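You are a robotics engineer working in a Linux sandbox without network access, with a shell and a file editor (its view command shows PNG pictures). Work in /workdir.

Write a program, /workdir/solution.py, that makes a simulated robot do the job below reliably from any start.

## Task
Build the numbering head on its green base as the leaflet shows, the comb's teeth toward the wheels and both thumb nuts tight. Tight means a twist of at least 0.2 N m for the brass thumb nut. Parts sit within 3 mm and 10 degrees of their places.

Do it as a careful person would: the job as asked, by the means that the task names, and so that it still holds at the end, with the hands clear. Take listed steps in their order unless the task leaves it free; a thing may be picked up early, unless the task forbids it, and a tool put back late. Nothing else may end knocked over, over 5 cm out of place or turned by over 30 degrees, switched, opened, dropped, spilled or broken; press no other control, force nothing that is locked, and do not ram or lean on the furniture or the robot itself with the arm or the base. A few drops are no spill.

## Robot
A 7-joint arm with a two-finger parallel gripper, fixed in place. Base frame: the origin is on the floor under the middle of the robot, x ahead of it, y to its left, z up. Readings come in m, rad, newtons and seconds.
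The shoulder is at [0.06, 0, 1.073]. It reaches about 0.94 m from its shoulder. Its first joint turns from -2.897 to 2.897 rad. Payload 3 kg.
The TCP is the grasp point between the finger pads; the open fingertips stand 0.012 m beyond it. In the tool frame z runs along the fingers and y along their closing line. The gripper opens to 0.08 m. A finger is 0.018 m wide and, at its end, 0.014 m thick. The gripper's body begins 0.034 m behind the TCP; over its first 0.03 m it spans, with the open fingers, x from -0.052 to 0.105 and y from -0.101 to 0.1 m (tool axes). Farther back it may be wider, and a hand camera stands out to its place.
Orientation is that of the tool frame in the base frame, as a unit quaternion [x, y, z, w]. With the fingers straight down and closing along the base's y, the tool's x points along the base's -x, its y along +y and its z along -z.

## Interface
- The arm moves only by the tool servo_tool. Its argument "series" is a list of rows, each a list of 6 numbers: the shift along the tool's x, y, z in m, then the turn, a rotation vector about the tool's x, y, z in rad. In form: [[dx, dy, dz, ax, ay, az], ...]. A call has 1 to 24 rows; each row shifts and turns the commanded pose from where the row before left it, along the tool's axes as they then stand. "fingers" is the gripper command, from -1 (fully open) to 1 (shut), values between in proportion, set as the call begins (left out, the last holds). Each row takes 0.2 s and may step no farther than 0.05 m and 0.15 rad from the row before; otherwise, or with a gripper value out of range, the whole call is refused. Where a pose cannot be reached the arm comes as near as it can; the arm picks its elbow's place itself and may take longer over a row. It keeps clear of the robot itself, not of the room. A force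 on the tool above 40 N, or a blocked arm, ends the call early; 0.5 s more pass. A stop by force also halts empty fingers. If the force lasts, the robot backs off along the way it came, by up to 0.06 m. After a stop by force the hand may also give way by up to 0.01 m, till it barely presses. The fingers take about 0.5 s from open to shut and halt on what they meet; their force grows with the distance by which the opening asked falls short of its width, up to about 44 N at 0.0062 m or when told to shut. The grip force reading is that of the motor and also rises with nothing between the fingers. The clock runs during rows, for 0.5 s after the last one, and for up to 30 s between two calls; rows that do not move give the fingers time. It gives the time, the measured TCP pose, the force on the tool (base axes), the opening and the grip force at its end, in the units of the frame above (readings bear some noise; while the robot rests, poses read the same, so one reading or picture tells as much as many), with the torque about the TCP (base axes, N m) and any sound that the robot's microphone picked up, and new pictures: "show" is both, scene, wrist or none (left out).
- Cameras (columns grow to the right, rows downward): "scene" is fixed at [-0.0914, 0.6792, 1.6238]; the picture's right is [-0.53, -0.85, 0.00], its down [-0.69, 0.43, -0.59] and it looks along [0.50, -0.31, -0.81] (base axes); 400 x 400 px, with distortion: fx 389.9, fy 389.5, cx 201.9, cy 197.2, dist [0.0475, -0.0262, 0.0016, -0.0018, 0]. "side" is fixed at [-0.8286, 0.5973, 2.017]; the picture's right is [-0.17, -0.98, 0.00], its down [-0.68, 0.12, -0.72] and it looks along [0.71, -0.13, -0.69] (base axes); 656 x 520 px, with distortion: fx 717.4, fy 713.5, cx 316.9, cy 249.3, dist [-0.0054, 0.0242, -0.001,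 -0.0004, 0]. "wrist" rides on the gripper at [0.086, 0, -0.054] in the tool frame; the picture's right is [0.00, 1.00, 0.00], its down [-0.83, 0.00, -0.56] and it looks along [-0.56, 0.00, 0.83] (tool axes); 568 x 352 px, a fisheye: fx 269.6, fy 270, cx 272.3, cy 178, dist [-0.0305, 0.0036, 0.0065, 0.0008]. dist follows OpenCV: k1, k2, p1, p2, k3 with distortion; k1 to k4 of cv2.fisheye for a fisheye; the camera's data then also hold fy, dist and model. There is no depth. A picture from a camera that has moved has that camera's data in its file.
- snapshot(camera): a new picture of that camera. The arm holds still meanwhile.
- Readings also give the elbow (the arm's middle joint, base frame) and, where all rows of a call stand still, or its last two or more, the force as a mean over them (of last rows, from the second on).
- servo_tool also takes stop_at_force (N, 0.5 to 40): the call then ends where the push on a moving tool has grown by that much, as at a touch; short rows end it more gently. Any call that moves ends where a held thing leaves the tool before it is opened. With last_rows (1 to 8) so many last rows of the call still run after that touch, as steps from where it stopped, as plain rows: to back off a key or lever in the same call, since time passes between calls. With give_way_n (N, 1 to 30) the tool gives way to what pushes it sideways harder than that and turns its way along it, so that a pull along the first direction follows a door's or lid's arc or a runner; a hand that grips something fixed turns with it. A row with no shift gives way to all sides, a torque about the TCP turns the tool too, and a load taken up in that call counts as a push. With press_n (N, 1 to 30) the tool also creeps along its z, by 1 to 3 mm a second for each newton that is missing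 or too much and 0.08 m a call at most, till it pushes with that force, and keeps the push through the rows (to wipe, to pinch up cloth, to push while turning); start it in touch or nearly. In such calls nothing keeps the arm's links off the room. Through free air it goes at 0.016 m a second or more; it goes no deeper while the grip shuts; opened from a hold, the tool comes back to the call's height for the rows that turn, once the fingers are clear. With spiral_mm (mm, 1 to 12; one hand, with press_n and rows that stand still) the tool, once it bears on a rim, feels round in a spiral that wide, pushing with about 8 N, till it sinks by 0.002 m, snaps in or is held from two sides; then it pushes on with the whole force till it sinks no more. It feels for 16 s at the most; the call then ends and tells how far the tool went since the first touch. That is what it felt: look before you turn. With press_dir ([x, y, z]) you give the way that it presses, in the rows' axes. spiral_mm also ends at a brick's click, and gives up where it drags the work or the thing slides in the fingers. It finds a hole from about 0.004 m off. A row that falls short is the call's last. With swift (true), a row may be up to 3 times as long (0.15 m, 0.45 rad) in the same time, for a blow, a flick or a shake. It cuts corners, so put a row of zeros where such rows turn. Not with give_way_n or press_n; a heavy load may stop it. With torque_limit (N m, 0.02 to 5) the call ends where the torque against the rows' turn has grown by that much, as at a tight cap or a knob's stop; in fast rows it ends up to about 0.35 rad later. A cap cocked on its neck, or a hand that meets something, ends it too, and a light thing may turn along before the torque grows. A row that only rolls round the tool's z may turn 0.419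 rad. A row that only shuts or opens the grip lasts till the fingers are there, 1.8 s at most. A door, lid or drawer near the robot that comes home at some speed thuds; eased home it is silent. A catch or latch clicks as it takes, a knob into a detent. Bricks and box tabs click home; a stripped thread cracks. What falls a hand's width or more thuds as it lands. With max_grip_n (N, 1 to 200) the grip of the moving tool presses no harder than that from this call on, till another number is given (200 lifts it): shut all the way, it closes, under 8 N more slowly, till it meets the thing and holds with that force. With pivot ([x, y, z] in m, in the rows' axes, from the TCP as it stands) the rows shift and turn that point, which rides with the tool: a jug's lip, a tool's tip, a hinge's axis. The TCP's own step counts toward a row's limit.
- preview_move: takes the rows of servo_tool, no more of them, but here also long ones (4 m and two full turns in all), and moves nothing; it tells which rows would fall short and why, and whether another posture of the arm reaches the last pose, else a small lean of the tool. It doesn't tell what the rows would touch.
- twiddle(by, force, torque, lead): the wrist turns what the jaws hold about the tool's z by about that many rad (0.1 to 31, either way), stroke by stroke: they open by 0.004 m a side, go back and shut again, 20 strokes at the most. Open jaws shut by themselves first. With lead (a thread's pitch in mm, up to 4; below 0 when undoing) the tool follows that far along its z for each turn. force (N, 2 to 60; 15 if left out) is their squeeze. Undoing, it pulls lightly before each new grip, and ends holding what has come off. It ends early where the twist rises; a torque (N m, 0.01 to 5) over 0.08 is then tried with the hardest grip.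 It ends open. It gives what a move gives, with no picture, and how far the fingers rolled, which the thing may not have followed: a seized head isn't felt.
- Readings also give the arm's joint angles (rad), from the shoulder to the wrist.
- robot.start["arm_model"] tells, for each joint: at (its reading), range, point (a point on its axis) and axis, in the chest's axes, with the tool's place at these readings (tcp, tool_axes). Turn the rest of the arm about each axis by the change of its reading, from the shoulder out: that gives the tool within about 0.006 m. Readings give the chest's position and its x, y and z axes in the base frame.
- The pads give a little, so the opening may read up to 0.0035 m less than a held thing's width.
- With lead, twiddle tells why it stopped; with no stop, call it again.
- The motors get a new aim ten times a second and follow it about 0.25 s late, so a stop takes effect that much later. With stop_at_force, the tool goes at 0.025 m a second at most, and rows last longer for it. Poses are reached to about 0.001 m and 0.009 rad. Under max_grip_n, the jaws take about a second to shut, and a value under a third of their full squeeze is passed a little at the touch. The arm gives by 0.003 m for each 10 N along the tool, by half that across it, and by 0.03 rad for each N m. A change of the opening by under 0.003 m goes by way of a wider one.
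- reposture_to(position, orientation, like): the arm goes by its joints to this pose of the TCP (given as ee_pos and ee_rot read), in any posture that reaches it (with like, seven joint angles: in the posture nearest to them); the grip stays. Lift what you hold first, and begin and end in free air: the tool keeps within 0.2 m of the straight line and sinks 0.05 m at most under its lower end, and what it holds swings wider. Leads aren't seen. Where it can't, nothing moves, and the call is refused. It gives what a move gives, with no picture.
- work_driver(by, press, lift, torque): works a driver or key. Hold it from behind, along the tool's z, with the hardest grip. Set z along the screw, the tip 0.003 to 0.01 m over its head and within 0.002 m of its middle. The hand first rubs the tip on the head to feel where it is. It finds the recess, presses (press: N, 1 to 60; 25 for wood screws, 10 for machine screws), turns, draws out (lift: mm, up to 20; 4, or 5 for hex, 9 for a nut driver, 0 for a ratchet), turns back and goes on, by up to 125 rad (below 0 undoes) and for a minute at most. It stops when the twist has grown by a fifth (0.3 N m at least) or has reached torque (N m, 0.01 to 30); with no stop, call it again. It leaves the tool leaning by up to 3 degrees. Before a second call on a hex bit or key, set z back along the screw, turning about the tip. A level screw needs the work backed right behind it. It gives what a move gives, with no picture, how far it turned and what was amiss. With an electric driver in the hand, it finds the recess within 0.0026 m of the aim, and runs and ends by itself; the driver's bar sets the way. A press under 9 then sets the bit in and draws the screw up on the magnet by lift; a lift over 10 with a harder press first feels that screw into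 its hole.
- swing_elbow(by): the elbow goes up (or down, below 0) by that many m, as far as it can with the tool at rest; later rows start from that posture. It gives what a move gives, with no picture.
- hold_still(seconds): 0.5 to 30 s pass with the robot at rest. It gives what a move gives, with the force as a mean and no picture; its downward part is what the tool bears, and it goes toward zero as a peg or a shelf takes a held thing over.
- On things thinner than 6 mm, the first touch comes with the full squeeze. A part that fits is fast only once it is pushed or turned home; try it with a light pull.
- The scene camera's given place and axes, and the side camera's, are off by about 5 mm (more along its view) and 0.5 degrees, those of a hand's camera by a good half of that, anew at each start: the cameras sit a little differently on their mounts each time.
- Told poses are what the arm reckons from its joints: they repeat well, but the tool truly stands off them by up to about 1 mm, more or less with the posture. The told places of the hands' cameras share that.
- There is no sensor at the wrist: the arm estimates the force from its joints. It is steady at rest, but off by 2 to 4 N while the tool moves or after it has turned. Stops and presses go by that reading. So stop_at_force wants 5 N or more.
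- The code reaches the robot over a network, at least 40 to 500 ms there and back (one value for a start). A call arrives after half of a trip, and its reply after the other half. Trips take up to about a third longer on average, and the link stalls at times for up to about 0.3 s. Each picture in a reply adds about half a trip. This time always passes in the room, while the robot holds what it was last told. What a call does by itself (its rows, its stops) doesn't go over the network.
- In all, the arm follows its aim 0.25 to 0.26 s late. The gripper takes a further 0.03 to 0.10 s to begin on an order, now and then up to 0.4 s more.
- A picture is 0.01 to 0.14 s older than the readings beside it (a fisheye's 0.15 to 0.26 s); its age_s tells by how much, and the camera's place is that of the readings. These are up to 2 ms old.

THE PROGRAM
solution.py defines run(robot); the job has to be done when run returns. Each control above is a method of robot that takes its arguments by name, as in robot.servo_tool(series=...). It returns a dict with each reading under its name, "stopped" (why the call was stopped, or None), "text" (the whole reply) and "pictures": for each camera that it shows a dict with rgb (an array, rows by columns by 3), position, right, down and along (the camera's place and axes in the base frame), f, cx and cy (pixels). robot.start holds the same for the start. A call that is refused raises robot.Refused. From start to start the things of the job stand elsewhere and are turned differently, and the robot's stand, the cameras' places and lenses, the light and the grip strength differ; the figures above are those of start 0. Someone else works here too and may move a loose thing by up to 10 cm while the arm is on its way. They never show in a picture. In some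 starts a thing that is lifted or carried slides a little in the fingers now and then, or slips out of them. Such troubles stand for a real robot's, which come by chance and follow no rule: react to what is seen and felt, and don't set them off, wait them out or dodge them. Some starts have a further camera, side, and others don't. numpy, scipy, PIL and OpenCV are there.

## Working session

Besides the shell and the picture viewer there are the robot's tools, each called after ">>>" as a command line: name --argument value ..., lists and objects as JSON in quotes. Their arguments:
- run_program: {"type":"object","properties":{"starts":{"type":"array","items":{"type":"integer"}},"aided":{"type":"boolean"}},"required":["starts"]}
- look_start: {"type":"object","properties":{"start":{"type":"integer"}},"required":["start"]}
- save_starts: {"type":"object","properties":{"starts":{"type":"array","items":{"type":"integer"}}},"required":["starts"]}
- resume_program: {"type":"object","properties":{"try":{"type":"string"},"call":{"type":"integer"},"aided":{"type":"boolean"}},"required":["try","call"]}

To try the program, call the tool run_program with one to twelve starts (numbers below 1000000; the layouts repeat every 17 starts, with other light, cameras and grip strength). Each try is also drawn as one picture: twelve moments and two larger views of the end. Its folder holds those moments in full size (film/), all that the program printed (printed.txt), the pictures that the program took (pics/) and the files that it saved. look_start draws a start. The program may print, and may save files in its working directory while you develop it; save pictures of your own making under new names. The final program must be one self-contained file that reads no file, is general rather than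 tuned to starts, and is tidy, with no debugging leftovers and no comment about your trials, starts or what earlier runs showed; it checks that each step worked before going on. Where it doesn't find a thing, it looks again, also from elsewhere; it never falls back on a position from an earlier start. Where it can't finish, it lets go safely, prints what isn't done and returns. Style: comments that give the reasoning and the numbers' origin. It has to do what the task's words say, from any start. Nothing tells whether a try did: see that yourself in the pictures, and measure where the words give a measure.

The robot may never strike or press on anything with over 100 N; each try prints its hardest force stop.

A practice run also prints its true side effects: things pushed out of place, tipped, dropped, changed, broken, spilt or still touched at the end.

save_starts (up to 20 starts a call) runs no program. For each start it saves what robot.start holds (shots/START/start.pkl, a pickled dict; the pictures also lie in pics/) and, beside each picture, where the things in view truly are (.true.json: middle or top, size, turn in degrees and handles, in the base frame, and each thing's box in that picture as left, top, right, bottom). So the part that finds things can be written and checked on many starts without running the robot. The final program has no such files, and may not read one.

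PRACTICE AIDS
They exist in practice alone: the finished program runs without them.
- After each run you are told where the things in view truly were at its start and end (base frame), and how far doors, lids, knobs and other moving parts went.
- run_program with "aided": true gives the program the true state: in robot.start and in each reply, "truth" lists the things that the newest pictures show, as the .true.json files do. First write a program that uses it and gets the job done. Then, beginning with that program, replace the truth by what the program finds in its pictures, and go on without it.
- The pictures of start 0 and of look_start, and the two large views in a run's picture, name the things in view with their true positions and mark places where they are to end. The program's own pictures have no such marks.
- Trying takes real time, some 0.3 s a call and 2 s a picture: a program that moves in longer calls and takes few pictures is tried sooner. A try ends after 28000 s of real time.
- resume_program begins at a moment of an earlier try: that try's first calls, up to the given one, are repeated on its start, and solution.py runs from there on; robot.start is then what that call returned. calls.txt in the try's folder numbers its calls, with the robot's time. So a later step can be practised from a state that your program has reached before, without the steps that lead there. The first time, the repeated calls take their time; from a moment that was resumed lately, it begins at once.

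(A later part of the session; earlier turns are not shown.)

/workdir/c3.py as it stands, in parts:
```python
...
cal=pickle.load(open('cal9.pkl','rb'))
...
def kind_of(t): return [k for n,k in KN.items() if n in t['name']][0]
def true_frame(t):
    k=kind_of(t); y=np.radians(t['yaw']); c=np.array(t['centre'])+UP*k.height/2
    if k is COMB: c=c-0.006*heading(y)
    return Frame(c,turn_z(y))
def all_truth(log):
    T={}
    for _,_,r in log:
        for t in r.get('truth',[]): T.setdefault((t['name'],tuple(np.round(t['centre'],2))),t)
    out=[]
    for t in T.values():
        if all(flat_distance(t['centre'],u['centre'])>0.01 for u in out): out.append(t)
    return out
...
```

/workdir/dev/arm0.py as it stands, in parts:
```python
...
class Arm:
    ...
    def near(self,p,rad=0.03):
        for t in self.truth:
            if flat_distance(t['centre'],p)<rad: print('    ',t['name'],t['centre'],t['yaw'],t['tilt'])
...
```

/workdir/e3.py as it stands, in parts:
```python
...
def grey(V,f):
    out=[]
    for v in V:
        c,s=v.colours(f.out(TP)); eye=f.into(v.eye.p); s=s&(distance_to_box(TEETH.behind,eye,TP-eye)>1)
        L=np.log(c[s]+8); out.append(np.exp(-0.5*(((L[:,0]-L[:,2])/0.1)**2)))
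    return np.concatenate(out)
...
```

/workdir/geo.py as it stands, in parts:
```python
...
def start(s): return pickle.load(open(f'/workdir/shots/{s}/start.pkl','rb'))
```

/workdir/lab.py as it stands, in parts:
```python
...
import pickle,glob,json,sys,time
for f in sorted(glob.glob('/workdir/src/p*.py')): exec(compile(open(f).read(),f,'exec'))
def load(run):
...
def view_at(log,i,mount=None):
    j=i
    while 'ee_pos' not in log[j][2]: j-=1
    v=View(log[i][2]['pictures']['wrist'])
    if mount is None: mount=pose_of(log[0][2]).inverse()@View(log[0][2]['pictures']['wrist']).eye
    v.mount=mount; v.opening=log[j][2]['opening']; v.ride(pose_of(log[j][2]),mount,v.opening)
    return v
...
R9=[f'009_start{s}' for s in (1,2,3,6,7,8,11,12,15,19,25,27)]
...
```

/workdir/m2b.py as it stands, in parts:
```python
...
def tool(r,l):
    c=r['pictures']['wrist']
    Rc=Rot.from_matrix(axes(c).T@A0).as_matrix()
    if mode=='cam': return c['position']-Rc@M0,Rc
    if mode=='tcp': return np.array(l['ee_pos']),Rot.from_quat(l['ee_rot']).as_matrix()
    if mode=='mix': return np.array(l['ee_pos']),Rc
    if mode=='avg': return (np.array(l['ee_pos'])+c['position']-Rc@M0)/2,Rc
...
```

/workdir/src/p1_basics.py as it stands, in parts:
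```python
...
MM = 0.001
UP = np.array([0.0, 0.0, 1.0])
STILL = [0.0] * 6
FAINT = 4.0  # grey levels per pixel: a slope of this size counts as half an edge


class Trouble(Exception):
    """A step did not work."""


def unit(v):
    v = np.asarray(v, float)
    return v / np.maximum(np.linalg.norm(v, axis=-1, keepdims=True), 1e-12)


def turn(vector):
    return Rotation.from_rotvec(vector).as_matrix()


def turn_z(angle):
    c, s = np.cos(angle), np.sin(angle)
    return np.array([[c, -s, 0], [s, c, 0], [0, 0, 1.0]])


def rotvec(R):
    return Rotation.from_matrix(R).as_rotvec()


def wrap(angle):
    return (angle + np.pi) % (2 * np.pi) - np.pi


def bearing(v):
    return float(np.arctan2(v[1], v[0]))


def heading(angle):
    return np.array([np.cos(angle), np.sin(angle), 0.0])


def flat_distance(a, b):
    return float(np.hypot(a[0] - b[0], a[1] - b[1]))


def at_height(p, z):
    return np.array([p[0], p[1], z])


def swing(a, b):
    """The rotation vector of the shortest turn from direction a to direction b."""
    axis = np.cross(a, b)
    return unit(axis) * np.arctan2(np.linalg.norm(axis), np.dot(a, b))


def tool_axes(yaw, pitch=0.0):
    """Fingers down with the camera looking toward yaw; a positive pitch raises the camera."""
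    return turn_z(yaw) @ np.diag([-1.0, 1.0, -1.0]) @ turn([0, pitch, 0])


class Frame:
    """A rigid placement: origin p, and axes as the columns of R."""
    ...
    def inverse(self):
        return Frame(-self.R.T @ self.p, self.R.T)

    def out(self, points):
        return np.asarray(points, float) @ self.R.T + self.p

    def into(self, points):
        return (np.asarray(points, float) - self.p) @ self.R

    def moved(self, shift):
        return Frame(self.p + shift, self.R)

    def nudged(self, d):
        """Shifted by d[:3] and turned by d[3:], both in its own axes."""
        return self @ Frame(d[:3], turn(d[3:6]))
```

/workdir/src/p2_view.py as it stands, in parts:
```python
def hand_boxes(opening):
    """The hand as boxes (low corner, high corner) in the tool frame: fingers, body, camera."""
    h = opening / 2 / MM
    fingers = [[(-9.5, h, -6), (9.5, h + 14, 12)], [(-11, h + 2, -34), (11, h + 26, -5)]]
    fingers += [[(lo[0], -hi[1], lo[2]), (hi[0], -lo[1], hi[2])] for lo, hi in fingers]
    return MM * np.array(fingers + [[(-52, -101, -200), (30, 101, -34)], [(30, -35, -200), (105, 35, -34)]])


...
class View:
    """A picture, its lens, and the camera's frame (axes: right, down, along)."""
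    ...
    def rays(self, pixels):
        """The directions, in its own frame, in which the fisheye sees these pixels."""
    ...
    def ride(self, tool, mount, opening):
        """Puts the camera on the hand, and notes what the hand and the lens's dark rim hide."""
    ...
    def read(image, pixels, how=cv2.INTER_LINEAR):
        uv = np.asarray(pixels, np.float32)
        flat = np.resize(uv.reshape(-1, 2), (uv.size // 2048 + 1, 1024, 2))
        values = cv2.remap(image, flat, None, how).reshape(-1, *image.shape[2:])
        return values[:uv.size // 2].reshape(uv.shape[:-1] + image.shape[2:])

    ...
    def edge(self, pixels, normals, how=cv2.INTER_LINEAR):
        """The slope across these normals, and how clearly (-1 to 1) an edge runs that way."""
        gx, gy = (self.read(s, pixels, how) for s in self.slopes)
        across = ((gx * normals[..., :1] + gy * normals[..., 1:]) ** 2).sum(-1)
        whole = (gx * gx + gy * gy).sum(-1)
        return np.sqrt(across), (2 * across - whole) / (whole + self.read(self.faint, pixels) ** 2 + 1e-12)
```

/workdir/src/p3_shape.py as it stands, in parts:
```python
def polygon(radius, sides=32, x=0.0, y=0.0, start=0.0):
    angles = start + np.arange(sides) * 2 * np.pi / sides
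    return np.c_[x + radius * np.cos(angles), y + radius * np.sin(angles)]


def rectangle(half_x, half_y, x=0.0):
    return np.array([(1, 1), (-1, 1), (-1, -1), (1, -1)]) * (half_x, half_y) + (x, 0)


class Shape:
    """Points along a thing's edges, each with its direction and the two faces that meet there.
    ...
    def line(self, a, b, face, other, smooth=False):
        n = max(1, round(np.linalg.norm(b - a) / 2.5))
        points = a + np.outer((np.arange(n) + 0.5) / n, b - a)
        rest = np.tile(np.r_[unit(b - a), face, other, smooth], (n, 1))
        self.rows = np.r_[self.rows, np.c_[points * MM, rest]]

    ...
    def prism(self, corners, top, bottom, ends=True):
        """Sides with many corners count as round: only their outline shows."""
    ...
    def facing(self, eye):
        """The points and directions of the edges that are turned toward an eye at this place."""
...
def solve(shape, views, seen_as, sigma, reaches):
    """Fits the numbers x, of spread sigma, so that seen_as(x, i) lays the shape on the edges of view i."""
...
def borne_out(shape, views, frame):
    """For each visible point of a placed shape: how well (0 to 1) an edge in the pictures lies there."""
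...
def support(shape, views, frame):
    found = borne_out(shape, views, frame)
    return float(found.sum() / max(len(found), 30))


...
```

View /workdir/view/a.png

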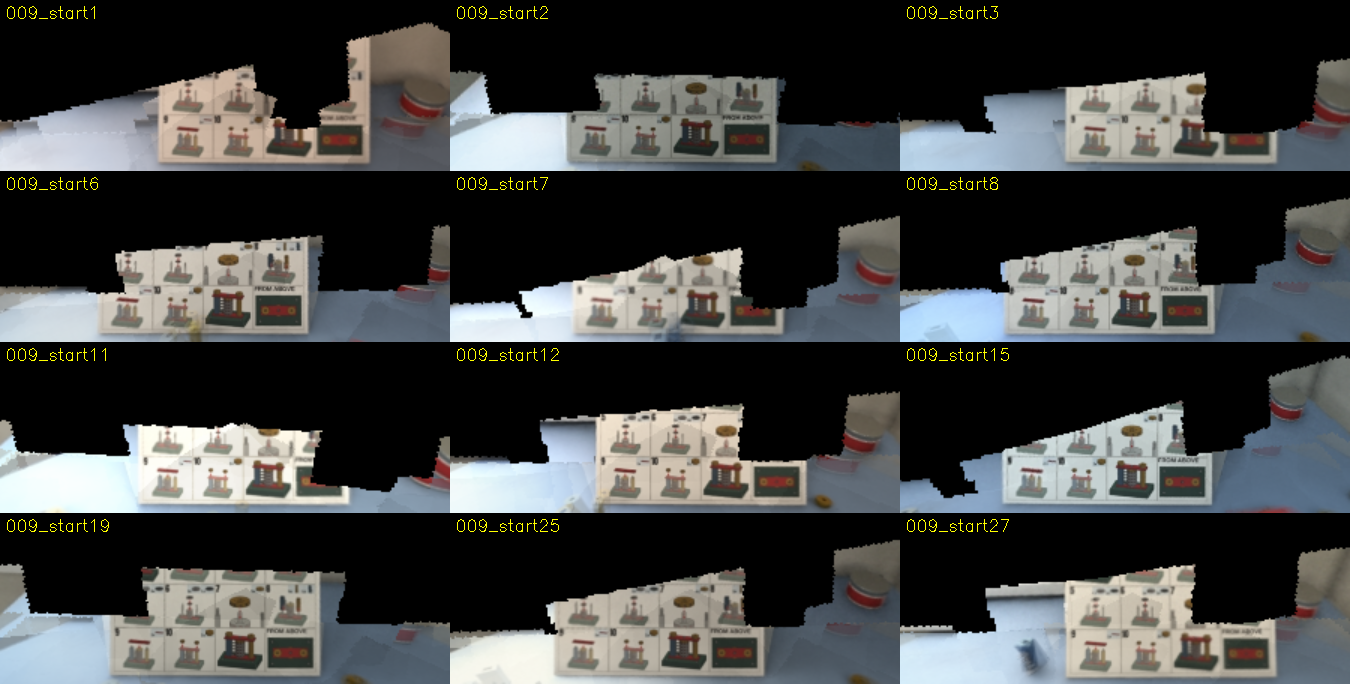

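```bash
cd /workdir; cat > src/p4_arm.py <<'E'


class Arm:
    """Moves the tool to poses in the base frame, takes pictures and keeps the newest readings."""

    def __init__(self, robot):
        self.robot = robot
        self.take_over(robot.start)
        self.mount = self.pose.inverse() @ View(robot.start["pictures"]["wrist"]).eye
        model = robot.start["arm_model"]
        _, shoulder, _, elbow, wrist, _, _ = np.array(model["point"]) + robot.start["chest position"]
        self.shoulder = shoulder
        # The last 15 mm of its length need a straight elbow, where the arm follows badly.
        self.length = np.linalg.norm(elbow - shoulder) + np.linalg.norm(wrist - elbow) - 15 * MM
        x, y, z = self.pose.into(wrist)
        self.wrist_back, self.wrist_aside = -z, np.hypot(x, y)
        # The yaw, counted from the arm's bearing, at which the last joint is in mid-range.
        self.mid_yaw = -np.mean(model["range"][-1])

    @property
    def pose(self):
        return Frame(self.now["ee_pos"], Rotation.from_quat(self.now["ee_rot"]).as_matrix())

    @property
    def opening(self):
        return self.now["opening"]

    def take_over(self, reply):
        """Goes on from the readings after a call whose commanded pose isn't known."""
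        self.now = reply
        self.aim, self.settled = self.pose, 1

    def spare_reach(self, pose):
        flange = pose.into(self.shoulder) + (0, 0, self.wrist_back)
        return self.length - np.hypot(np.hypot(*flange[:2]) - self.wrist_aside, flange[2])

    def yaw_and_lean(self, pose):
        """The hand's yaw from the middle of the last joint's range, and its lean as a rotation vector."""
        lean = swing(-UP, pose.R[:, 2])
        yaw = bearing(-(turn(-lean) @ pose.R)[:, 0])
        return wrap(yaw - bearing(pose.p - self.shoulder) - self.mid_yaw), lean

    def between(self, a, b):
        """Poses, one row apart, on the line from a to b. The hand turns the way that its last joint can."""
        (yaw_a, lean_a), (yaw_b, lean_b) = self.yaw_and_lean(a), self.yaw_and_lean(b)
        first = bearing(a.p - self.shoulder)
        spin = yaw_b - yaw_a + wrap(bearing(b.p - self.shoulder) - first)
        n = int(max(np.linalg.norm(b.p - a.p) / 0.047, (abs(spin) + np.linalg.norm(lean_b - lean_a)) / 0.14)) + 1
        return [Frame(a.p + s * (b.p - a.p),
                      turn(lean_a + s * (lean_b - lean_a)) @ tool_axes(first + self.mid_yaw + yaw_a + s * spin))
                for s in np.arange(1, n + 1) / n]

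    def rows(self, goals, step):
        """Rows along straight lines from the commanded pose through the goals."""
        rows, at = [], self.aim
        for goal in goals:
            shift, spin = goal.p - at.p, rotvec(at.R.T @ goal.R)
            n = int(np.ceil(max(np.linalg.norm(shift) / step, np.linalg.norm(spin) / 0.145, 1)))
            rows += [np.r_[(at.R @ turn(spin * i / n)).T @ shift / n, spin / n].tolist() for i in range(n)]
            at = goal
        return rows

    def go(self, *goals, step=0.048, still=0, **options):
        """Moves through the goals, and tells whether the tool arrived."""
        rows = self.rows(goals, step) + [STILL] * still
        for i in range(0, len(rows), 24):
            self.now = self.robot.servo_tool(series=rows[i:i + 24], **options)
            if self.now["stopped"]:
                break
        miss = goals[-1].inverse() @ self.pose
        error = np.r_[miss.p, rotvec(miss.R)]
        if self.now["stopped"] or np.linalg.norm(error[:3]) > 6 * MM or np.linalg.norm(error[3:]) > 0.04:
            LOG('   short', self.now["stopped"], error * 1e3, self.now["wrist_force"], self.now["joint angles"])  #DEV
            self.take_over(self.now)
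            return False
        # Rows add to the commanded pose, which isn't told: it lies between the goal and the reading.
        self.settled = min(self.settled + 1, 4)
        self.aim = goals[-1].nudged(error / self.settled)
        return True

    def grip(self, opening):
        """Sets the fingers, with the tool at rest; an opening of 0 grips with the full force."""
        self.now = self.robot.servo_tool(series=[STILL] * 2, fingers=fingers_for(opening))

    def look(self):
        picture = self.robot.snapshot(camera="wrist")["pictures"]["wrist"]
        return View(picture).ride(self.pose, self.mount, self.opening)

    def aimed_at(self, point, distance, R):
        """The pose that has this point in the middle of the picture, drawn in where it is out of reach."""
        pose = Frame(point - R @ self.mount.out([0, 0, distance]), R)
        for _ in range(40):
            if self.spare_reach(pose) > 15 * MM:
                break
            pose = pose.moved(0.01 * heading(bearing(self.shoulder - pose.p)))
        return pose


def fingers_for(opening):
    return float(np.clip(1 - opening / 0.04, -1, 1))
E
cat > src/p5_parts.py <<'E'


class Kind:
    """What is known of one sort of part. Measures are given in mm from the middle of its top face.

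    rests:   the height of its top face over the table where it waits
    repeats: how often its outline repeats in a full turn; 0 for round
    pinch:   how far under the top face the pads meet it, and how far beyond the TCP
    colour:  a test of its redness, yellowness and brightness (see `tint`)
    """

    def __init__(self, name, outline, height, holes, rests, repeats, pinch, colour):
        self.name, self.repeats, self.colour = name, repeats, colour
        self.height, self.rests, self.pinch = height * MM, rests * MM, np.multiply(pinch, MM)
        self.radius, self.width = np.linalg.norm(outline, axis=1).max() * MM, np.ptp(outline[:, 1]) * MM
        self.flat_sides = len(outline) == 4
        self.tall = self.height > 2 * self.radius
        self.shape = Shape().prism(outline, 0, -height)
        for hole in holes:
            self.shape.rim(hole)
        self.body = self.shape.points[::2]
        # Where its colour is read: on the top face or, as that is small and may glare, half way down.
        ring = 0.75 * np.r_[outline, (outline + np.roll(outline, 1, 0)) / 2]
        self.face = np.c_[ring, np.full(len(ring), -height / 2 * self.tall)] * MM

    def spins(self):
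        """Turns about its axis that are about 3 mm apart at its rim."""
        return np.arange(0, 2 * np.pi / self.repeats, 3 * MM / self.radius) if self.repeats else [0.0]


def is_black(red, yellow, bright):
    return bright < 80


def is_steel(red, yellow, bright):
    return bright > 80 and abs(red) < 0.2 and abs(yellow) < 0.2


def is_brass(red, yellow, bright):
    return yellow > 0.25 and red < 0.55


def is_blue(red, yellow, bright):
    return red < 0.05 and yellow < 0.08


def is_red(red, yellow, bright):
    return red > 0.55


# The parts' measures were taken from close pictures and from the fingers' opening.
SAW = np.hstack([polygon(15.5, 10), polygon(12.9, 10, start=0.11)]).reshape(-1, 2)
BORE = [polygon(4.4, 12)]
RATCHET = Kind("black ratchet", SAW, 4, BORE, 25, 10, (2, 6), is_black)
STEEL = Kind("steel wheel", polygon(19), 8, BORE, 29, 0, (4, 6), is_steel)
BRASS = Kind("brass wheel", polygon(19), 8, BORE, 29, 0, (4, 6), is_brass)
SLEEVE = Kind("sleeve", polygon(10, 24), 70, [polygon(3.4, 12)], 70, 0, (14, 4), is_brass)
COMB = Kind("comb", rectangle(10, 10), 70, [rectangle(4.4, 4.4)], 70, 4, (14, 4), is_blue)
PLATE = Kind("top plate", rectangle(58, 16), 6, BORE + [polygon(3.6, 12, x) for x in (-43, 43)], 22, 2, (3, 6), is_red)
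NUT = Kind("thumb nut", polygon(13.2, 24), 14, [polygon(3.1, 12)], 14, 0, (7, 8), is_brass)

# The comb's five grey teeth point along its x, 12 mm apart like the ratchets that they face.
TEETH = Shape(behind=MM * np.array([(-10.5, -10.5, -70), (10.5, 10.5, 0.5)]))
for level, side in itertools.product(-19.5 - 12 * np.arange(5), (-1, 1)):
    TEETH.line(np.array([11, 5.7 * side, level]), np.array([22, 0.5 * side, level]), UP, -UP)
COMB.body = np.r_[COMB.body, TEETH.points]

# The base, from the middle of its red plate's top, 30 mm over the table; x runs to the square post.
BASE_HEIGHT, POST_PITCH, POST_TIP = 30 * MM, 43 * MM, 84 * MM
BASE = Shape().rim(rectangle(57.7, 15.8)).prism(polygon(4), 76, 8, ends=False)
for bolt in rectangle(60, 36):
    BASE.rim(polygon(4, 12, *bolt), -3.9)
SIDE_POSTS = Shape().prism(rectangle(4, 4, 43), 70, 4).prism(polygon(3, 24, -43), 78, 4, ends=False)


def seat(along, top, spin=0.0):
    return Frame((along, 0, top * MM), turn_z(spin))


# The leaflet's steps: each part and the place of its top face on the base.
STEPS = [step for i in range(5) for step in ((RATCHET, seat(0, 12 * i + 4)), (STEEL, seat(0, 12 * i + 12)))]
STEPS += [(BRASS, seat(0, 68)), (SLEEVE, seat(-POST_PITCH, 70)), (COMB, seat(POST_PITCH, 70, np.pi)),
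          (PLATE, seat(0, 76)), (NUT, seat(-POST_PITCH, 90)), (NUT, seat(POST_PITCH, 90))]


class Part:
    """A part, where it lies, and the pictures in which it was found there."""

    def __init__(self, kind, frame, views=()):
        self.kind, self.frame, self.views = kind, frame, list(views)

    @property
    def points(self):
        return self.frame.out(self.kind.body)

    @property
    def middle(self):
        return self.frame.out([0, 0, -self.kind.height / 2])
E
cat > src/p6_finding.py <<'E'


def top_grid(frame, half_x, half_y, cell):
    """Points that cover a rectangle in a frame's plane, as a picture's rows and columns."""
    x, y = np.meshgrid(np.arange(-half_x, half_x, cell), np.arange(-half_y, half_y, cell))
    return frame.out(np.dstack([x, y, 0 * x]))


def tint(rgb):
    """Redness and yellowness as logs of ratios, which shade doesn't change, and the brightness."""
    logs = np.log(rgb + 8)
    return logs[..., 0] - logs[..., 1], logs[..., 1] - logs[..., 2], rgb.mean(-1)


def has_colour(kind, views, frame):
    tints = [tint(np.median(rgb[seen], 0)) for rgb, seen in (v.colours(frame.out(kind.face)) for v in views)
             if seen.mean() > 0.6]
    return bool(tints) and kind.colour(*np.mean(tints, 0))


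def base_match(views, centre, half):
    """The level placement, near a centre, that looks most like a red bar on a green block, and its score."""
    cell = 4 * MM
    grid = top_grid(Frame(centre), half, half, cell)
    yaws, window = np.arange(0, np.pi, 0.13), top_grid(Frame(), 0.12, 0.121, cell)
    scores = np.zeros((len(yaws), *grid.shape[:2]))
    for view in views:
        rgb, seen = view.colours(grid)
        redness, yellowness, _ = tint(rgb)
        red = np.clip((redness - 0.2) / 0.3, 0, 1) * np.clip((0.45 - yellowness) / 0.2, 0, 1) * seen
        green = np.clip(yellowness - redness, -0.1, 0.5) * (redness < 0.1) * seen
        for score, yaw in zip(scores, yaws):
            x, y, _ = abs(window @ turn_z(yaw) / MM).transpose(2, 0, 1)
            bar, block = (x < 56) & (y < 14), (x < 68) & (y < 44) & (y > 20)
            around = (x < 95) & (y < 75) & ((x > 80) | (y > 60))
            red_bar, green_block = (cv2.filter2D(np.float32(image), -1, inner / inner.sum() - outer / outer.sum())
                                    for image, inner, outer in ((red, bar, block), (green, block, around)))
            score += np.maximum(red_bar, 0) * np.maximum(green_block, 0)
    best = np.unravel_index(scores.argmax(), scores.shape)
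    return scores[best], Frame(grid[best[1:]], turn_z(yaws[best[0]]))


def edge_field(views, grid):
    """How clearly and which way edges run in the grid's plane, with their angles doubled.

    Edges that aren't in that plane fall apart from view to view and average out."""
    field, count = 0, 0
    for view in views:
        colours, seen = view.colours(grid)
        gx, gy = (cv2.Scharr(colours, -1, dx, 1 - dx) / 32 for dx in (1, 0))
        xx, yy, xy = (cv2.GaussianBlur((a * b).sum(2), (0, 0), 0.7) for a, b in ((gx, gx), (gy, gy), (gx, gy)))
        field = field + np.dstack([xx - yy, 2 * xy]) * (seen / (xx + yy + 2 * FAINT ** 2))[..., None]
        count = count + seen
    return np.float32(field / np.maximum(count, min(len(views), 2))[..., None])


def outline_matches(kind, views, area, half_x, half_y, most):
    """The placements in the area's plane where the kind's top face fits the edges best."""
    cell = 1.5 * MM
    grid = top_grid(area, half_x, half_y, cell)
    field = edge_field(views, grid)
    rows = kind.shape.rows
    rows = rows[rows[:, 8] > 0.5]
    n = int(kind.radius / cell) + 2
    scores = []
    for spin in kind.spins():
        x, y = np.round(rows[:, :3] @ turn_z(spin).T / cell + n).astype(int).T[:2]
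        angle = 2 * (np.arctan2(rows[:, 4], rows[:, 3]) + spin)
        stencil = np.zeros((2, 2 * n + 1, 2 * n + 1), np.float32)
        np.add.at(stencil, (slice(None), y, x), -np.array([np.cos(angle), np.sin(angle)]) / len(rows))
        scores.append(sum(cv2.filter2D(field[..., i], -1, stencil[i]) for i in (0, 1)))
    best, spin = np.max(scores, 0), np.array(kind.spins())[np.argmax(scores, 0)]
    peaks = np.argwhere((best > 0.2) & (best == cv2.dilate(best, np.ones((15, 15)))))
    peaks = sorted(map(tuple, peaks), key=lambda at: -best[at])[:most]
    return [Frame(grid[at], area.R @ turn_z(spin[at])) for at in peaks]


def best_fit(kind, views, guesses, shift, rise, tilt=0.0, reaches=(4, 3, 2, 1.5, 1.5)):
    """Fits a part from each guess, within these spreads; gives the best support and its placement."""
    sigma = [shift, shift, rise, tilt, tilt, 0.1 * bool(kind.repeats)]
    frames = [fit(kind.shape, views, guess, sigma, reaches) for guess in guesses]
    return max(((support(kind.shape, views, frame), frame) for frame in frames), key=first)


def teeth_evidence(views, frame):
    """How much the pictures speak for teeth on a comb's +x side: by their edges, and by their being grey."""
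    edges, greys = borne_out(TEETH, views, frame), []
    for view in views:
        points = TEETH.facing(frame.into(view.eye.p))[0] * (1, 0, 1)
        rgb, seen = view.colours(frame.out(points))
        red, yellow, _ = tint(rgb[seen])
        greys.append(np.exp(-0.5 * ((red + yellow) / 0.1) ** 2))
    return (edges.sum() + 0.5 * np.concatenate(greys).sum()) / (len(edges) + 10)


def teeth_side(views, frame):
    """The comb's frame with x toward its teeth, and by how much that side beats the next likeliest."""
    sides = [frame.spun(quarter * np.pi / 2) for quarter in range(4)]
    (second, _), (best, side) = sorted(((teeth_evidence(views, side), side) for side in sides), key=first)[-2:]
    return side, best - second


def marked_points(views):
    """The places of marks, such as print, that show in two pictures from different sides."""
    sift, marks, points = cv2.SIFT_create(), [], []
    for view in views:
        keys, looks = sift.detectAndCompute(np.uint8(view.rgb.mean(2)), np.uint8(view.depth > 1))
        if len(keys) > 1:
            marks.append((view.eye.p, view.rays([key.pt for key in keys]) @ view.eye.R.T, looks))
    for (p, rays_p, looks_p), (q, rays_q, looks_q) in itertools.combinations(marks, 2):
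        for pair, runner_up in cv2.BFMatcher().knnMatch(looks_p, looks_q, k=2):
            s, t = rays_p[pair.queryIdx], rays_q[pair.trainIdx]
            across = np.cross(s, t)
            if pair.distance < 0.8 * runner_up.distance and np.linalg.norm(across) > 0.15:
                far_p, far_q, gap = np.linalg.solve(np.c_[s, -t, unit(across)], q - p)
                if min(far_p, far_q) > 0.05 and abs(gap) < 2 * MM:
                    points.append(p + far_p * s)
    return np.reshape(points, (-1, 3))


def find_leaflet(views, base):
    """The middle of the leaning leaflet, z out of its face; None if the pictures don't show it."""
    table = base.p[2] - BASE_HEIGHT
    points = marked_points(views)
    away = np.linalg.norm((points - base.p)[:, :2], axis=1)
    points, printed = points[(points[:, 2] > table + 15 * MM) & (away > 0.09) & (away < 0.7)], []
    for a, b, c in np.random.default_rng(0).choice(points, (800, 3)) if len(points) else []:
        normal = unit(np.cross(b - a, c - a))
        on = points[abs((points - a) @ normal) < 3 * MM]
        if 0.2 < abs(normal[2]) < 0.8 and len(on) > len(printed):
            printed = on
    if len(printed) < 25:
        return None
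    centre = printed.mean(0)
    normal = np.linalg.svd(printed - centre, full_matrices=False)[2][2]
    normal *= np.sign(normal[2])
    level = unit(np.cross(UP, normal))
    up_slope = np.cross(normal, level)
    foot = Frame(centre + up_slope * (table - centre[2]) / up_slope[2], np.c_[level, up_slope, normal])
    # The print doesn't show how far the sheet goes, so its two side edges are looked for.
    cell = 3 * MM
    edges = edge_field(views, top_grid(foot.moved(0.09 * up_slope), 0.4, 0.08, cell))[..., 0].mean(0)
    span = round(LEAFLET[0] / cell)
    middles = np.arange(len(edges) - span) * cell - 0.4 + LEAFLET[0] / 2
    left, right = np.percentile(foot.into(printed)[:, 0], (2, 98))
    covers = (middles - left < LEAFLET[0] / 2) & (right - middles < LEAFLET[0] / 2)
    return foot.nudged([middles[np.argmax(edges[:-span] + edges[span:] + covers)], LEAFLET[1] / 2, 0, 0, 0, 0])
E
python3 - <<'E'
p=open('/workdir/src/p1_basics.py').read()
p=p.replace('''def unit(v):''','''def first(pair):
    return pair[0]


def unit(v):''')
p=p.replace('''    def nudged(self, d):''','''    def raised(self, height):
        return self.moved(height * UP)

    def spun(self, angle):
        return Frame(self.p, self.R @ turn_z(angle))

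    def nudged(self, d):''')
open('/workdir/src/p1_basics.py','w').write(p)
p=open('/workdir/src/p5_parts.py').read()
p=p.replace('''

def seat(along''','''LEAFLET = 0.42, 0.30    # an A3 sheet on a stand


def seat(along''')
open('/workdir/src/p5_parts.py','w').write(p)
E
```

```text
(no output)
```

```bash
cd /workdir; cat > src/p7_bench.py <<'E'


def obstacle(points, margin):
    """Points, each with the distance that the hand should keep from it."""
    points = np.reshape(points, (-1, 3))
    return np.c_[points, np.full(len(points), margin * MM)]


class Bench:
    """What is on the table, and where that and the arm's reach let the hand go.

    Each obstacle's margin is about three times the doubt about its place."""

    def __init__(self, arm, base, leaflet):
        self.arm, self.base, self.table = arm, base, base.p[2] - BASE_HEIGHT
        self.loose, self.built, self.raised = [], [], np.zeros((0, 3))
        posts = [(x * POST_PITCH + u, v, z) for x in (-1, 0, 1) for u, v in polygon(4 * MM, 6)
                 for z in np.arange(POST_TIP, 0, -5 * MM)]
        sheet = top_grid(leaflet, LEAFLET[0] / 2, LEAFLET[1] / 2, 10 * MM).reshape(-1, 3)
        # The stand's back leg mirrors the sheet about its top edge.
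        back = heading(bearing(leaflet.R[:, 1]))
        leg = sheet + 2 * np.outer((leaflet.out([0, LEAFLET[1] / 2, 0]) - sheet) @ back, back)
        self.fixed = np.r_[obstacle(base.out(posts), 5), obstacle(top_grid(base, 58 * MM, 16 * MM, 5 * MM), 3),
                           obstacle(top_grid(base.raised(-4 * MM), 76 * MM, 51 * MM, 6 * MM), 3),
                           obstacle(sheet, 20), obstacle(leg[::3], 20)]

    def obstacles(self, near, without=None, reach=0.22):
        found = [self.fixed, obstacle(self.raised, 3)] + [obstacle(part.points, 3) for part in self.built]
        found = np.concatenate(found + [obstacle(part.points, 8) for part in self.loose if part is not without])
        return found[np.linalg.norm(found[:, :2] - near[:2], axis=1) < reach]

    def room(self, pose, boxes, obstacles):
        """The least distance of boxes on the tool from the obstacles and the table, in margins."""
        q = pose.into(obstacles[:, :3])
        gaps = np.maximum(np.maximum(boxes[:, :1] - q, q - boxes[:, 1:]), 0)
        nearest = np.sqrt(np.einsum("bnk,bnk->bn", gaps, gaps).min(0)) / obstacles[:, 3]
        return nearest.min(initial=(lowest(pose, boxes) - self.table) / (3 * MM))

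    def strain(self, pose, yaw=None):
        """How awkward a pose is for the arm; infinite where it is out of reach or the last joint's range."""
        (turned, lean), spare = self.arm.yaw_and_lean(pose), self.arm.spare_reach(pose)
        if spare < 0 or abs(turned) > 2.6 or np.linalg.norm(lean) > 0.95:
            return np.inf
        wanted = -self.arm.mid_yaw if yaw is None else yaw
        return np.linalg.norm(lean) + 0.05 * abs(turned - wanted) + 0.4 * max(0, 1 - spare / (15 * MM))

    def grips(self, part, upright):
        """Each way to take hold of a part, as (cost, pose, opening), from the best on."""
        kind, ways = part.kind, []
        sides = kind.repeats or 24
        for side, pitch in itertools.product(range(sides), [0] if upright else np.arange(-6, 7) * 0.13):
            closing = part.frame.spun(side * 2 * np.pi / sides).R[:, 1]
            if abs(closing[2]) < 0.5:
                across = unit(np.cross(UP, closing))
                R = np.c_[across, closing, np.cross(across, closing)] @ turn([0, pitch, 0])
                # A shallower grip, or a narrower opening, is less sure but needs less room.
                for less, slack in itertools.product(np.arange(4) * (3 if kind.tall else 1.3), (20, 10)):
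                    pose = Frame(part.frame.out([0, 0, less * MM - kind.pinch[0]]) - kind.pinch[1] * R[:, 2], R)
                    cost = self.strain(pose) + less * (0.02 if kind.tall else 0.1) + 0.03 * (20 - slack)
                    ways.append((cost + abs(closing[2]), pose, kind.width + slack * MM))
        others = self.obstacles(part.frame.p, part)
        around = np.r_[others, obstacle(part.points, 3)]
        teeth = obstacle(part.frame.out(TEETH.points if kind is COMB else np.zeros((0, 3))), 3)
        good = []
        for cost, pose, opening in sorted(ways, key=first):
            if cost > min([np.inf] + [way[0] + 0.7 for way in good]) or np.isinf(cost):
                break
            room = min(self.room(pose, hand_boxes(opening), around), self.room(pose, hand_boxes(kind.width), teeth))
            if room > 0.3:
                good.append((cost + 2 * max(0, 1 - room), pose, opening))
        return sorted(good, key=first)

    def release(self, kind, held, goal, yaw=None):
        """The best pose to let a held part go at its goal, as (cost, pose); None if there is none.

        Where the hand doesn't fit there, it lets go as little higher as it can and the post guides the part."""
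        on_post = flat_distance(goal.p, self.base.p) < 2 * POST_PITCH
        turns = {COMB: 1, PLATE: 2}.get(kind, 24) if on_post else 24
        poses = [goal.spun(i * 2 * np.pi / turns) @ held.inverse() for i in range(turns)]
        poses = sorted(((self.strain(pose, yaw), pose) for pose in poses), key=first)
        boxes = np.r_[hand_boxes(kind.width - 2 * MM), hand_boxes(kind.width + RELEASE)]
        around, best = self.obstacles(goal.p), (np.inf, None)
        for drop in np.arange(0, 62 if on_post and kind is not NUT else 1, 2):
            for strain, pose in poses:
                cost = strain + 0.02 * drop
                if cost < best[0]:
                    room = self.room(pose.raised(drop * MM), boxes, around)
                    if room > 0.25:
                        best = min(best, (cost + 2 * max(0, 1 - room), pose.raised(drop * MM)), key=first)
        return best if best[1] else None

    def plan(self, part, goal):
        """The best grip that also lets the part be put at its goal, as (pose, opening); None if there is none."""
        # A nut is turned by the wrist, so it has to be held along the tool's axis.
        upright = part.kind is NUT and goal.p[2] > self.base.p[2]
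        plans = []
        for cost, pose, opening in self.grips(part, upright)[:40]:
            release = self.release(part.kind, pose.inverse() @ part.frame, goal)
            if release:
                plans.append((cost + release[0], pose, opening))
            if len(plans) == (12 if part.kind.flat_sides else 2):
                break
        return min(plans, key=first)[1:] if plans else None

    def path(self, start, goal, boxes):
        """Poses up, across and down to a goal, with the crossing as low as leaves 15 mm of room to spare."""
        around = self.obstacles((start.p + goal.p) / 2, reach=0.25 + flat_distance(start.p, goal.p) / 2)
        # The crossing is always above the tallest loose part, as someone may have moved that.
        for level in self.table + np.arange(90, 330, 15) * MM:
            a, b = (pose.raised(max(0, level - lowest(pose, boxes))) for pose in (start, goal))
            across = self.arm.between(a, b)
            if all(self.room(pose.raised(-15 * MM), boxes, around) >= 1 for pose in [a] + across):
                break
        return [a] * (a.p[2] > start.p[2]) + across + [goal] * (b.p[2] > goal.p[2])


def lowest(pose, boxes):
    """The height of the lowest corner of boxes on the tool."""
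    return pose.p[2] + (boxes * pose.R[2]).min(1).sum(1).min()
E
cat > src/p8_eyes.py <<'E'


def locate_base(robot, arm):
    """Finds the base, and gives its rough frame and the hand's picture of it."""
    views = [View(picture) for name, picture in robot.start["pictures"].items() if name != "wrist"]
    start = bearing(arm.pose.p - arm.shoulder)
    for attempt in range(6):
        # The fixed cameras give the way to it; a bench's usual height will do to aim the hand's camera.
        score, base = base_match(views, at_height(arm.shoulder, 0.77), 0.95)
        if attempt and score < 0.02:
            base = Frame(at_height(arm.shoulder, 0.77) + 0.55 * heading(start + 0.7 * (attempt // 2) * (-1) ** attempt))
        R = tool_axes(bearing(base.p - arm.shoulder), 0.3)
        arm.go(*arm.between(arm.aim, arm.aimed_at(base.p, 0.48, R)), still=2)
        views.append(arm.look())
        score, base = max((base_match(views, base.p + rise * UP, 0.2) for rise in np.arange(-0.08, 0.09, 0.02)), key=first)
        alone = base_match(views[-1:], base.p, 0.13)[0]
        LOG('base', score, alone, base.p)  #DEV
        if alone > 0.02:
            return base, views[-1]
        views.insert(0, View(robot.snapshot(camera="scene")["pictures"]["scene"]))
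    raise Trouble("the green base is nowhere to be seen")


def facing_outward(arm, base):
    """The yaw across the base's row of posts that points away from the robot."""
    across = base.R[:, 1]
    return bearing(across * np.sign(across @ (base.p - arm.shoulder)))


def calibrate(arm, views, base):
    """Fits the base's place and the camera's mount together, from pictures with the hand turned differently."""
    def seen_as(x, i):
        return (views[i].tool.moved(x[12 + 3 * i:15 + 3 * i]) @ arm.mount.nudged(x[6:12])).inverse() @ base.nudged(x)

    # Spreads of the base's pose, of the mount's, and of the arm's own error at each picture.
    sigma = [0.01, 0.01, 0.005, 0, 0, 0.05] + [4 * MM] * 3 + [0.006] * 3 + [0.3 * MM] * 3 * len(views)
    x = solve(BASE, views, seen_as, sigma, (18, 10, 5, 3, 2, 1.5, 1.5))
    return base.nudged(x), arm.mount.nudged(x[6:12])


def raised_things(views, base):
    """Points on top of the wooden trays, which are 12 mm high and the only wide, warm-coloured things."""
    grid = top_grid(base.raised(12 * MM - BASE_HEIGHT), 0.55, 0.4, 6 * MM)
    warm, count = 0, 0
    for view in views:
        rgb, seen = view.colours(grid)
        red, yellow, _ = tint(rgb)
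        warm, count = warm + seen * (red + yellow > 0.3), count + seen
    blobs = cv2.findContours(np.uint8(warm > 0.7 * count), cv2.RETR_EXTERNAL, cv2.CHAIN_APPROX_SIMPLE)[0]
    wood = np.zeros(grid.shape[:2], np.uint8)
    cv2.drawContours(wood, [blob for blob in blobs if cv2.contourArea(blob) > 40], -1, 1, cv2.FILLED)
    return grid[wood > 0]


def find_parts(kind, views, bench):
    """The parts of a kind that wait on the table, from the surest on."""
    found = []
    for guess in outline_matches(kind, views, bench.base.raised(kind.rests - BASE_HEIGHT), 0.55, 0.4, 14):
        score, frame = best_fit(kind, views, [guess], 2 * MM, MM, reaches=(3, 2, 1.5))
        on_base = (abs(bench.base.into(frame.p)[:2]) < (0.075, 0.05)).all()
        if score > 0.28 and not on_base and has_colour(kind, views, frame):
            found.append((score, Part(kind, teeth_side(views, frame)[0] if kind is COMB else frame, views)))
    LOG('  found', kind.name, np.array(sorted(-s for s, _ in found)))  #DEV
    return [part for _, part in sorted(found, key=first, reverse=True)]


def fit_in_hand(kind, held, view):
    """Where a part is in the fingers: they centre it, but it may have slid or turned between the pads."""
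    def placed(x, start):
        return Frame(x[:3], turn([x[3], x[4], 0])) @ start.spun(x[5])

    def tried(start):
        eye = view.eye.inverse() @ view.tool
        x = solve(kind.shape, [view], lambda x, i: eye @ placed(x, start), sigma, (8, 4, 3, 2, 1.5, 1.5))
        return support(kind.shape, [view], view.tool @ placed(x, start)), placed(x, start)

    sigma = [2 * MM, 0.5 * MM, 2 * MM, 0.005, 0.04, 0.1 if kind is RATCHET else 0.01 * bool(kind.repeats)]
    best = tried(held)
    if best[0] < 0.4:
        slides = itertools.product((0, -5 * MM, 5 * MM), (0, 5 * MM), (0, -0.15, 0.15, -0.35, 0.35))
        best = max([tried(placed([x, 0, z, 0, pitch, 0], held)) for x, z, pitch in slides], key=first)
    return best
E
cat > src/p9_job.py <<'E'


class Job:
    """Builds the numbering head, one part after the other, and checks each."""

    def __init__(self, robot):
        self.robot, self.arm = robot, Arm(robot)
        self.bench = None
        self.load = None        # the part in the fingers, with its frame in the tool's
        self.steps = list(STEPS)
        self.views, self.surveys = [], 0

    # Moving

    def travel(self, goal, opening=None):
        """Goes to a pose clear of all that is known, and comes to rest there."""
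        boxes = hand_boxes(self.arm.opening)
        options = {}
        if opening:
            boxes, options = np.r_[boxes, hand_boxes(opening)], {"fingers": fingers_for(opening)}
        if self.load:
            boxes = np.r_[boxes, [[self.load.points.min(0), self.load.points.max(0)]]]
        for _ in range(2):
            start = self.arm.aim
            path = self.bench.path(start, goal, boxes) if self.bench else self.arm.between(start, goal)
            arrived = self.arm.go(*path, still=2, **options)
            self.check_load()
            if arrived:
                return
        raise Trouble("the arm didn't get to its goal")

    def rise(self, height):
        self.arm.go(self.arm.aim.raised(height), step=0.015, still=2)

    def check_load(self):
        if self.load and self.arm.opening < self.load.kind.width - 8 * MM:
            self.load = None
            raise Trouble("it slipped out of the fingers")

    def look_at(self, point, distance, yaw, pitch):
        self.travel(self.arm.aimed_at(point, distance, tool_axes(yaw, pitch)), None if self.load else 0.08)
        return self.arm.look()

    # Getting to know the table

    def overview(self, base):
        """Three pictures from along the table; each time from other places, in case a thing was hidden."""
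        out = facing_outward(self.arm, base)
        ahead, twist, pitch = ((0, 0, 0.35), (0.07, 0.5, 0.2), (-0.05, -0.5, 0.2))[self.surveys % 3]
        self.surveys += 1
        table = Frame(base.p - BASE_HEIGHT * UP, turn_z(out))
        return [self.look_at(table.out([ahead, y, 0]), 0.36, out + twist * np.sign(y), pitch) for y in (-0.22, 0.03, 0.28)]

    def study_table(self):
        """Finds the base and the leaflet, and calibrates the hand's camera on the base."""
        arm = self.arm
        base, high = locate_base(self.robot, arm)
        wide, close = [high] + self.overview(base), []
        base = fit(BASE, wide, base, [0.01, 0.01, 0.01, 0, 0, 0.1], (12, 8, 4, 3, 2))
        out = facing_outward(arm, base)
        for turned, pitch, distance in ((-1.4, 0, 0.19), (0, 0.45, 0.24), (0, -0.25, 0.21), (1.4, 0, 0.19), (2.4, 0.1, 0.2)):
            close.append(self.look_at(base.p + 0.03 * UP, distance, out + turned, pitch))
        base, arm.mount = calibrate(arm, close + wide[2:3], base)
        for view in wide + close:
            view.eye = view.tool @ arm.mount
        LOG('calibrated', base.p * 1e3, arm.mount.p * 1e3, np.array([support(BASE, [v], base) for v in wide + close]))  #DEV
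        if support(BASE, close, base) < 0.4:
            raise Trouble("the base doesn't look as it should")
        base = max((base, base.spun(np.pi)), key=lambda frame: support(SIDE_POSTS, close, frame))
        leaflet = find_leaflet(wide + close, base)
        while leaflet is None and self.surveys < 3:
            wide += self.overview(base)
            leaflet = find_leaflet(wide + close, base)
        if leaflet is None:
            raise Trouble("the leaflet, which the hand has to keep clear of, wasn't found")
        LOG('leaflet', base.into(leaflet.p), leaflet.R[:, 2])  #DEV
        self.bench = Bench(arm, base, leaflet)
        self.take_stock(wide[1:4])

    def take_stock(self, views):
        """Notes where the parts that are still needed lie."""
        bench, self.views = self.bench, views
        bench.raised = raised_things(views, bench.base)
        needed = [kind for kind, _ in self.steps]
        if self.load:
            needed.remove(self.load.kind)
        known, bench.loose = bench.loose, []
        for kind in dict.fromkeys(needed):
            found = find_parts(kind, views, bench)
            found += [old for old in known if old.kind is kind and all(flat_distance(old.middle, new.middle) > 0.02 for new in found)]
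            bench.loose += found[:needed.count(kind)]
        STOCK(bench)  #DEV

    # Fetching a part

    def candidates(self, kind):
        """The known parts of a kind, nearest to the robot first; looks around where none is known."""
        for attempt in range(4):
            parts = [part for part in self.bench.loose if part.kind is kind]
            if parts:
                return sorted(parts, key=lambda part: flat_distance(part.middle, self.arm.shoulder))
            if attempt < 3:
                self.take_stock(self.overview(self.bench.base))
        raise Trouble("it is nowhere to be seen")

    def fetch(self, kind, goal):
        """Takes a part so that it can go to its goal, by way of a free spot where no single grip does that."""
        for _ in range(3):
            parts = self.candidates(kind)
            for part in parts:
                if self.pick(part, goal):
                    return
            spot = self.free_spot(kind)
            if not any(self.pick(part, spot) for part in parts):
                break
            self.set_down(spot)
        raise Trouble("no grip on it is within reach and clear of other things")

    def pick(self, part, goal):
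        """Looks at a part closely, grips and lifts it. False if there is no way to, from where it lies."""
        arm, kind = self.arm, part.kind
        for _ in range(3):
            plan = self.bench.plan(part, goal)
            if plan is None:
                return False
            pose, opening = plan
            self.travel(pose.raised(part.points[:, 2].max() + 18 * MM - lowest(pose, hand_boxes(opening))), opening)
            before = part.frame
            self.look_closely(part)
            change = before.inverse() @ part.frame
            if np.linalg.norm(change.p) < 4 * MM and np.linalg.norm(rotvec(change.R)) < 0.2:
                break
        else:
            raise Trouble("it doesn't stay where it was seen")
        pose = part.frame @ before.inverse() @ pose
        LOG(' pick', kind.name, 'yaw %.2f lean %.2f spare %.0f' % (arm.yaw_and_lean(pose)[0], np.linalg.norm(arm.yaw_and_lean(pose)[1]), arm.spare_reach(pose) * 1e3), 'open', opening)  #DEV
        self.bench.loose.remove(part)
        if not arm.go(Frame(at_height(pose.p, arm.aim.p[2] - 5 * MM), pose.R), pose, step=0.005, stop_at_force=9):
            raise Trouble("the fingers met something on the way down")
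        arm.grip(0)
        if not kind.width - 6 * MM < arm.opening < kind.width + 3 * MM:
            raise Trouble("the fingers didn't close on it")
        held = arm.pose.inverse() @ part.frame
        self.load = Part(kind, held.moved([0, -held.out([0, 0, -kind.pinch[0]])[1], 0]), part.views)
        self.load.lay = part.frame
        if kind is PLATE:
            self.bench.fixed = np.r_[self.bench.fixed, obstacle(part.points - kind.height * UP, 3)]
        arm.go(arm.aim.raised(15 * MM), step=0.008)
        self.check_load()
        return True

    def look_closely(self, part):
        """Corrects a part's place from a near picture; forgets the part if it is no longer there."""
        view = self.arm.look()
        score, frame = best_fit(part.kind, [view], [part.frame], 4 * MM, 0.7 * MM, reaches=(10, 5, 3, 2, 1.5))
        LOG(' hover', part.kind.name, 'sup %.2f' % score, (frame.p - part.frame.p) * 1e3, ERR(part.kind, frame))  #DEV
        NOTE('hover', part.kind.name, frame, self.arm.mount)  #DEV
        if score < 0.3:
            self.bench.loose.remove(part)
            self.take_stock(self.overview(self.bench.base))
            raise Trouble("it is no longer where it was")
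        part.frame, part.views = frame, part.views + [view]
        if part.kind is COMB:
            part.frame, margin = teeth_side(part.views, frame)
            LOG('  teeth margin %.2f' % margin)  #DEV

    def free_spot(self, kind):
        """A place on the bare table, well within reach and as far from everything as can be."""
        bench = self.bench
        grid = top_grid(Frame(at_height(bench.base.p, bench.table)), 0.3, 0.3, 0.01)
        samples = [view.colours(grid) for view in self.views]
        bare = np.any([seen for _, seen in samples], 0)
        for rgb, seen in samples:
            shade = np.dstack(tint(rgb)[:2])
            bare &= ~seen | (np.linalg.norm(shade - np.median(shade[seen], 0), axis=2) < 0.15)
        spots = grid[cv2.erode(np.uint8(bare), np.ones((9, 9))) > 0]
        spots = [spot for spot in spots if 0.38 < flat_distance(spot, self.arm.shoulder) < 0.7]
        if not spots:
            raise Trouble("there is no free spot on the table")
        things = bench.obstacles(bench.base.p, reach=0.6)[::3]
        # Things over 40 mm high get in the way of the hand's body, and so count from 70 mm farther.
        extra = 0.07 * (things[:, 2] > bench.table + 0.04)
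        spot = max(spots, key=lambda p: min((np.linalg.norm(things[:, :2] - p[:2], axis=1) - extra).min(), 0.07)
                   - 0.05 * flat_distance(p, bench.base.p))
        return Frame(spot + kind.height * UP)

    # Putting it down

    def bring(self, goal, top, yaw=None):
        """Takes the load to just over a height above its goal, looks how it is held now, and gives the release."""
        arm, load = self.arm, self.load
        for _ in range(3):
            release = self.bench.release(load.kind, load.frame, goal, yaw)
            if release is None:
                return None
            pose = release[1]
            self.travel(pose.raised(top + 14 * MM - pose.out(load.points)[:, 2].min()))
            score, held = fit_in_hand(load.kind, load.frame, arm.look())
            change = load.frame.inverse() @ held
            LOG(' hand sup %.2f' % score, (held.p - load.frame.p) * 1e3, np.degrees(rotvec(held.R @ load.frame.R.T)), ERR(load.kind, arm.pose @ held), 'op', arm.opening)  #DEV
            NOTE('hand', load.kind.name, arm.pose @ held, arm.mount, arm.pose @ load.frame)  #DEV
            if score < 0.2:
                raise Trouble("it can't be made out in the fingers")
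            pose, load.frame = pose @ load.frame @ held.inverse(), held
            if np.linalg.norm(change.p) < 2.5 * MM and np.hypot(*rotvec(change.R)[:2]) < 0.06:
                return pose
        raise Trouble("it keeps sliding in the fingers")

    def lower(self, pose, top, force=8):
        """Lines the load up just over a height, and lowers it to a pose till it meets something."""
        over = pose.raised(top + 5 * MM - pose.out(self.load.points)[:, 2].min())
        self.arm.go(over, step=0.01, still=1)
        arrived = self.arm.go(pose, step=0.005, stop_at_force=force)
        self.check_load()
        return arrived

    def let_go(self):
        """Opens the fingers and lifts them over the posts' tips."""
        arm, kind = self.arm, self.load.kind
        arm.grip(kind.width + RELEASE)
        self.load = None
        self.rise(max(self.bench.base.p[2] + POST_TIP + 20 * MM - lowest(arm.aim, hand_boxes(arm.opening)), 30 * MM))

    def set_down(self, spot):
        """Stands the load on the table, to take a new grip on it."""
        load, table = self.load, self.bench.table
        pose = self.bring(spot, table + 10 * MM)
        if pose is None:
            raise Trouble("it can't be set down as it is held")
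        self.lower(pose.raised(-MM), table, force=6)
        frame = self.arm.pose @ load.frame
        self.let_go()
        self.bench.loose.append(Part(load.kind, Frame(at_height(frame.p, spot.p[2]), turn_z(bearing(frame.R[:, 0])))))

    def thread(self, goal):
        """Slips the load over its post, as far as the hand can follow it."""
        arm, load, tip = self.arm, self.load, self.bench.base.p[2] + POST_TIP
        kind = load.kind
        for nudge in NUDGES:
            pose = self.bring(goal, tip, 2.2 if kind is NUT else None)
            if pose is None:
                self.set_down(self.free_spot(kind))
                raise Trouble("it needs a new grip")
            pose = pose.moved(nudge)
            if kind is NUT:
                if self.start_nut(pose, goal):
                    return
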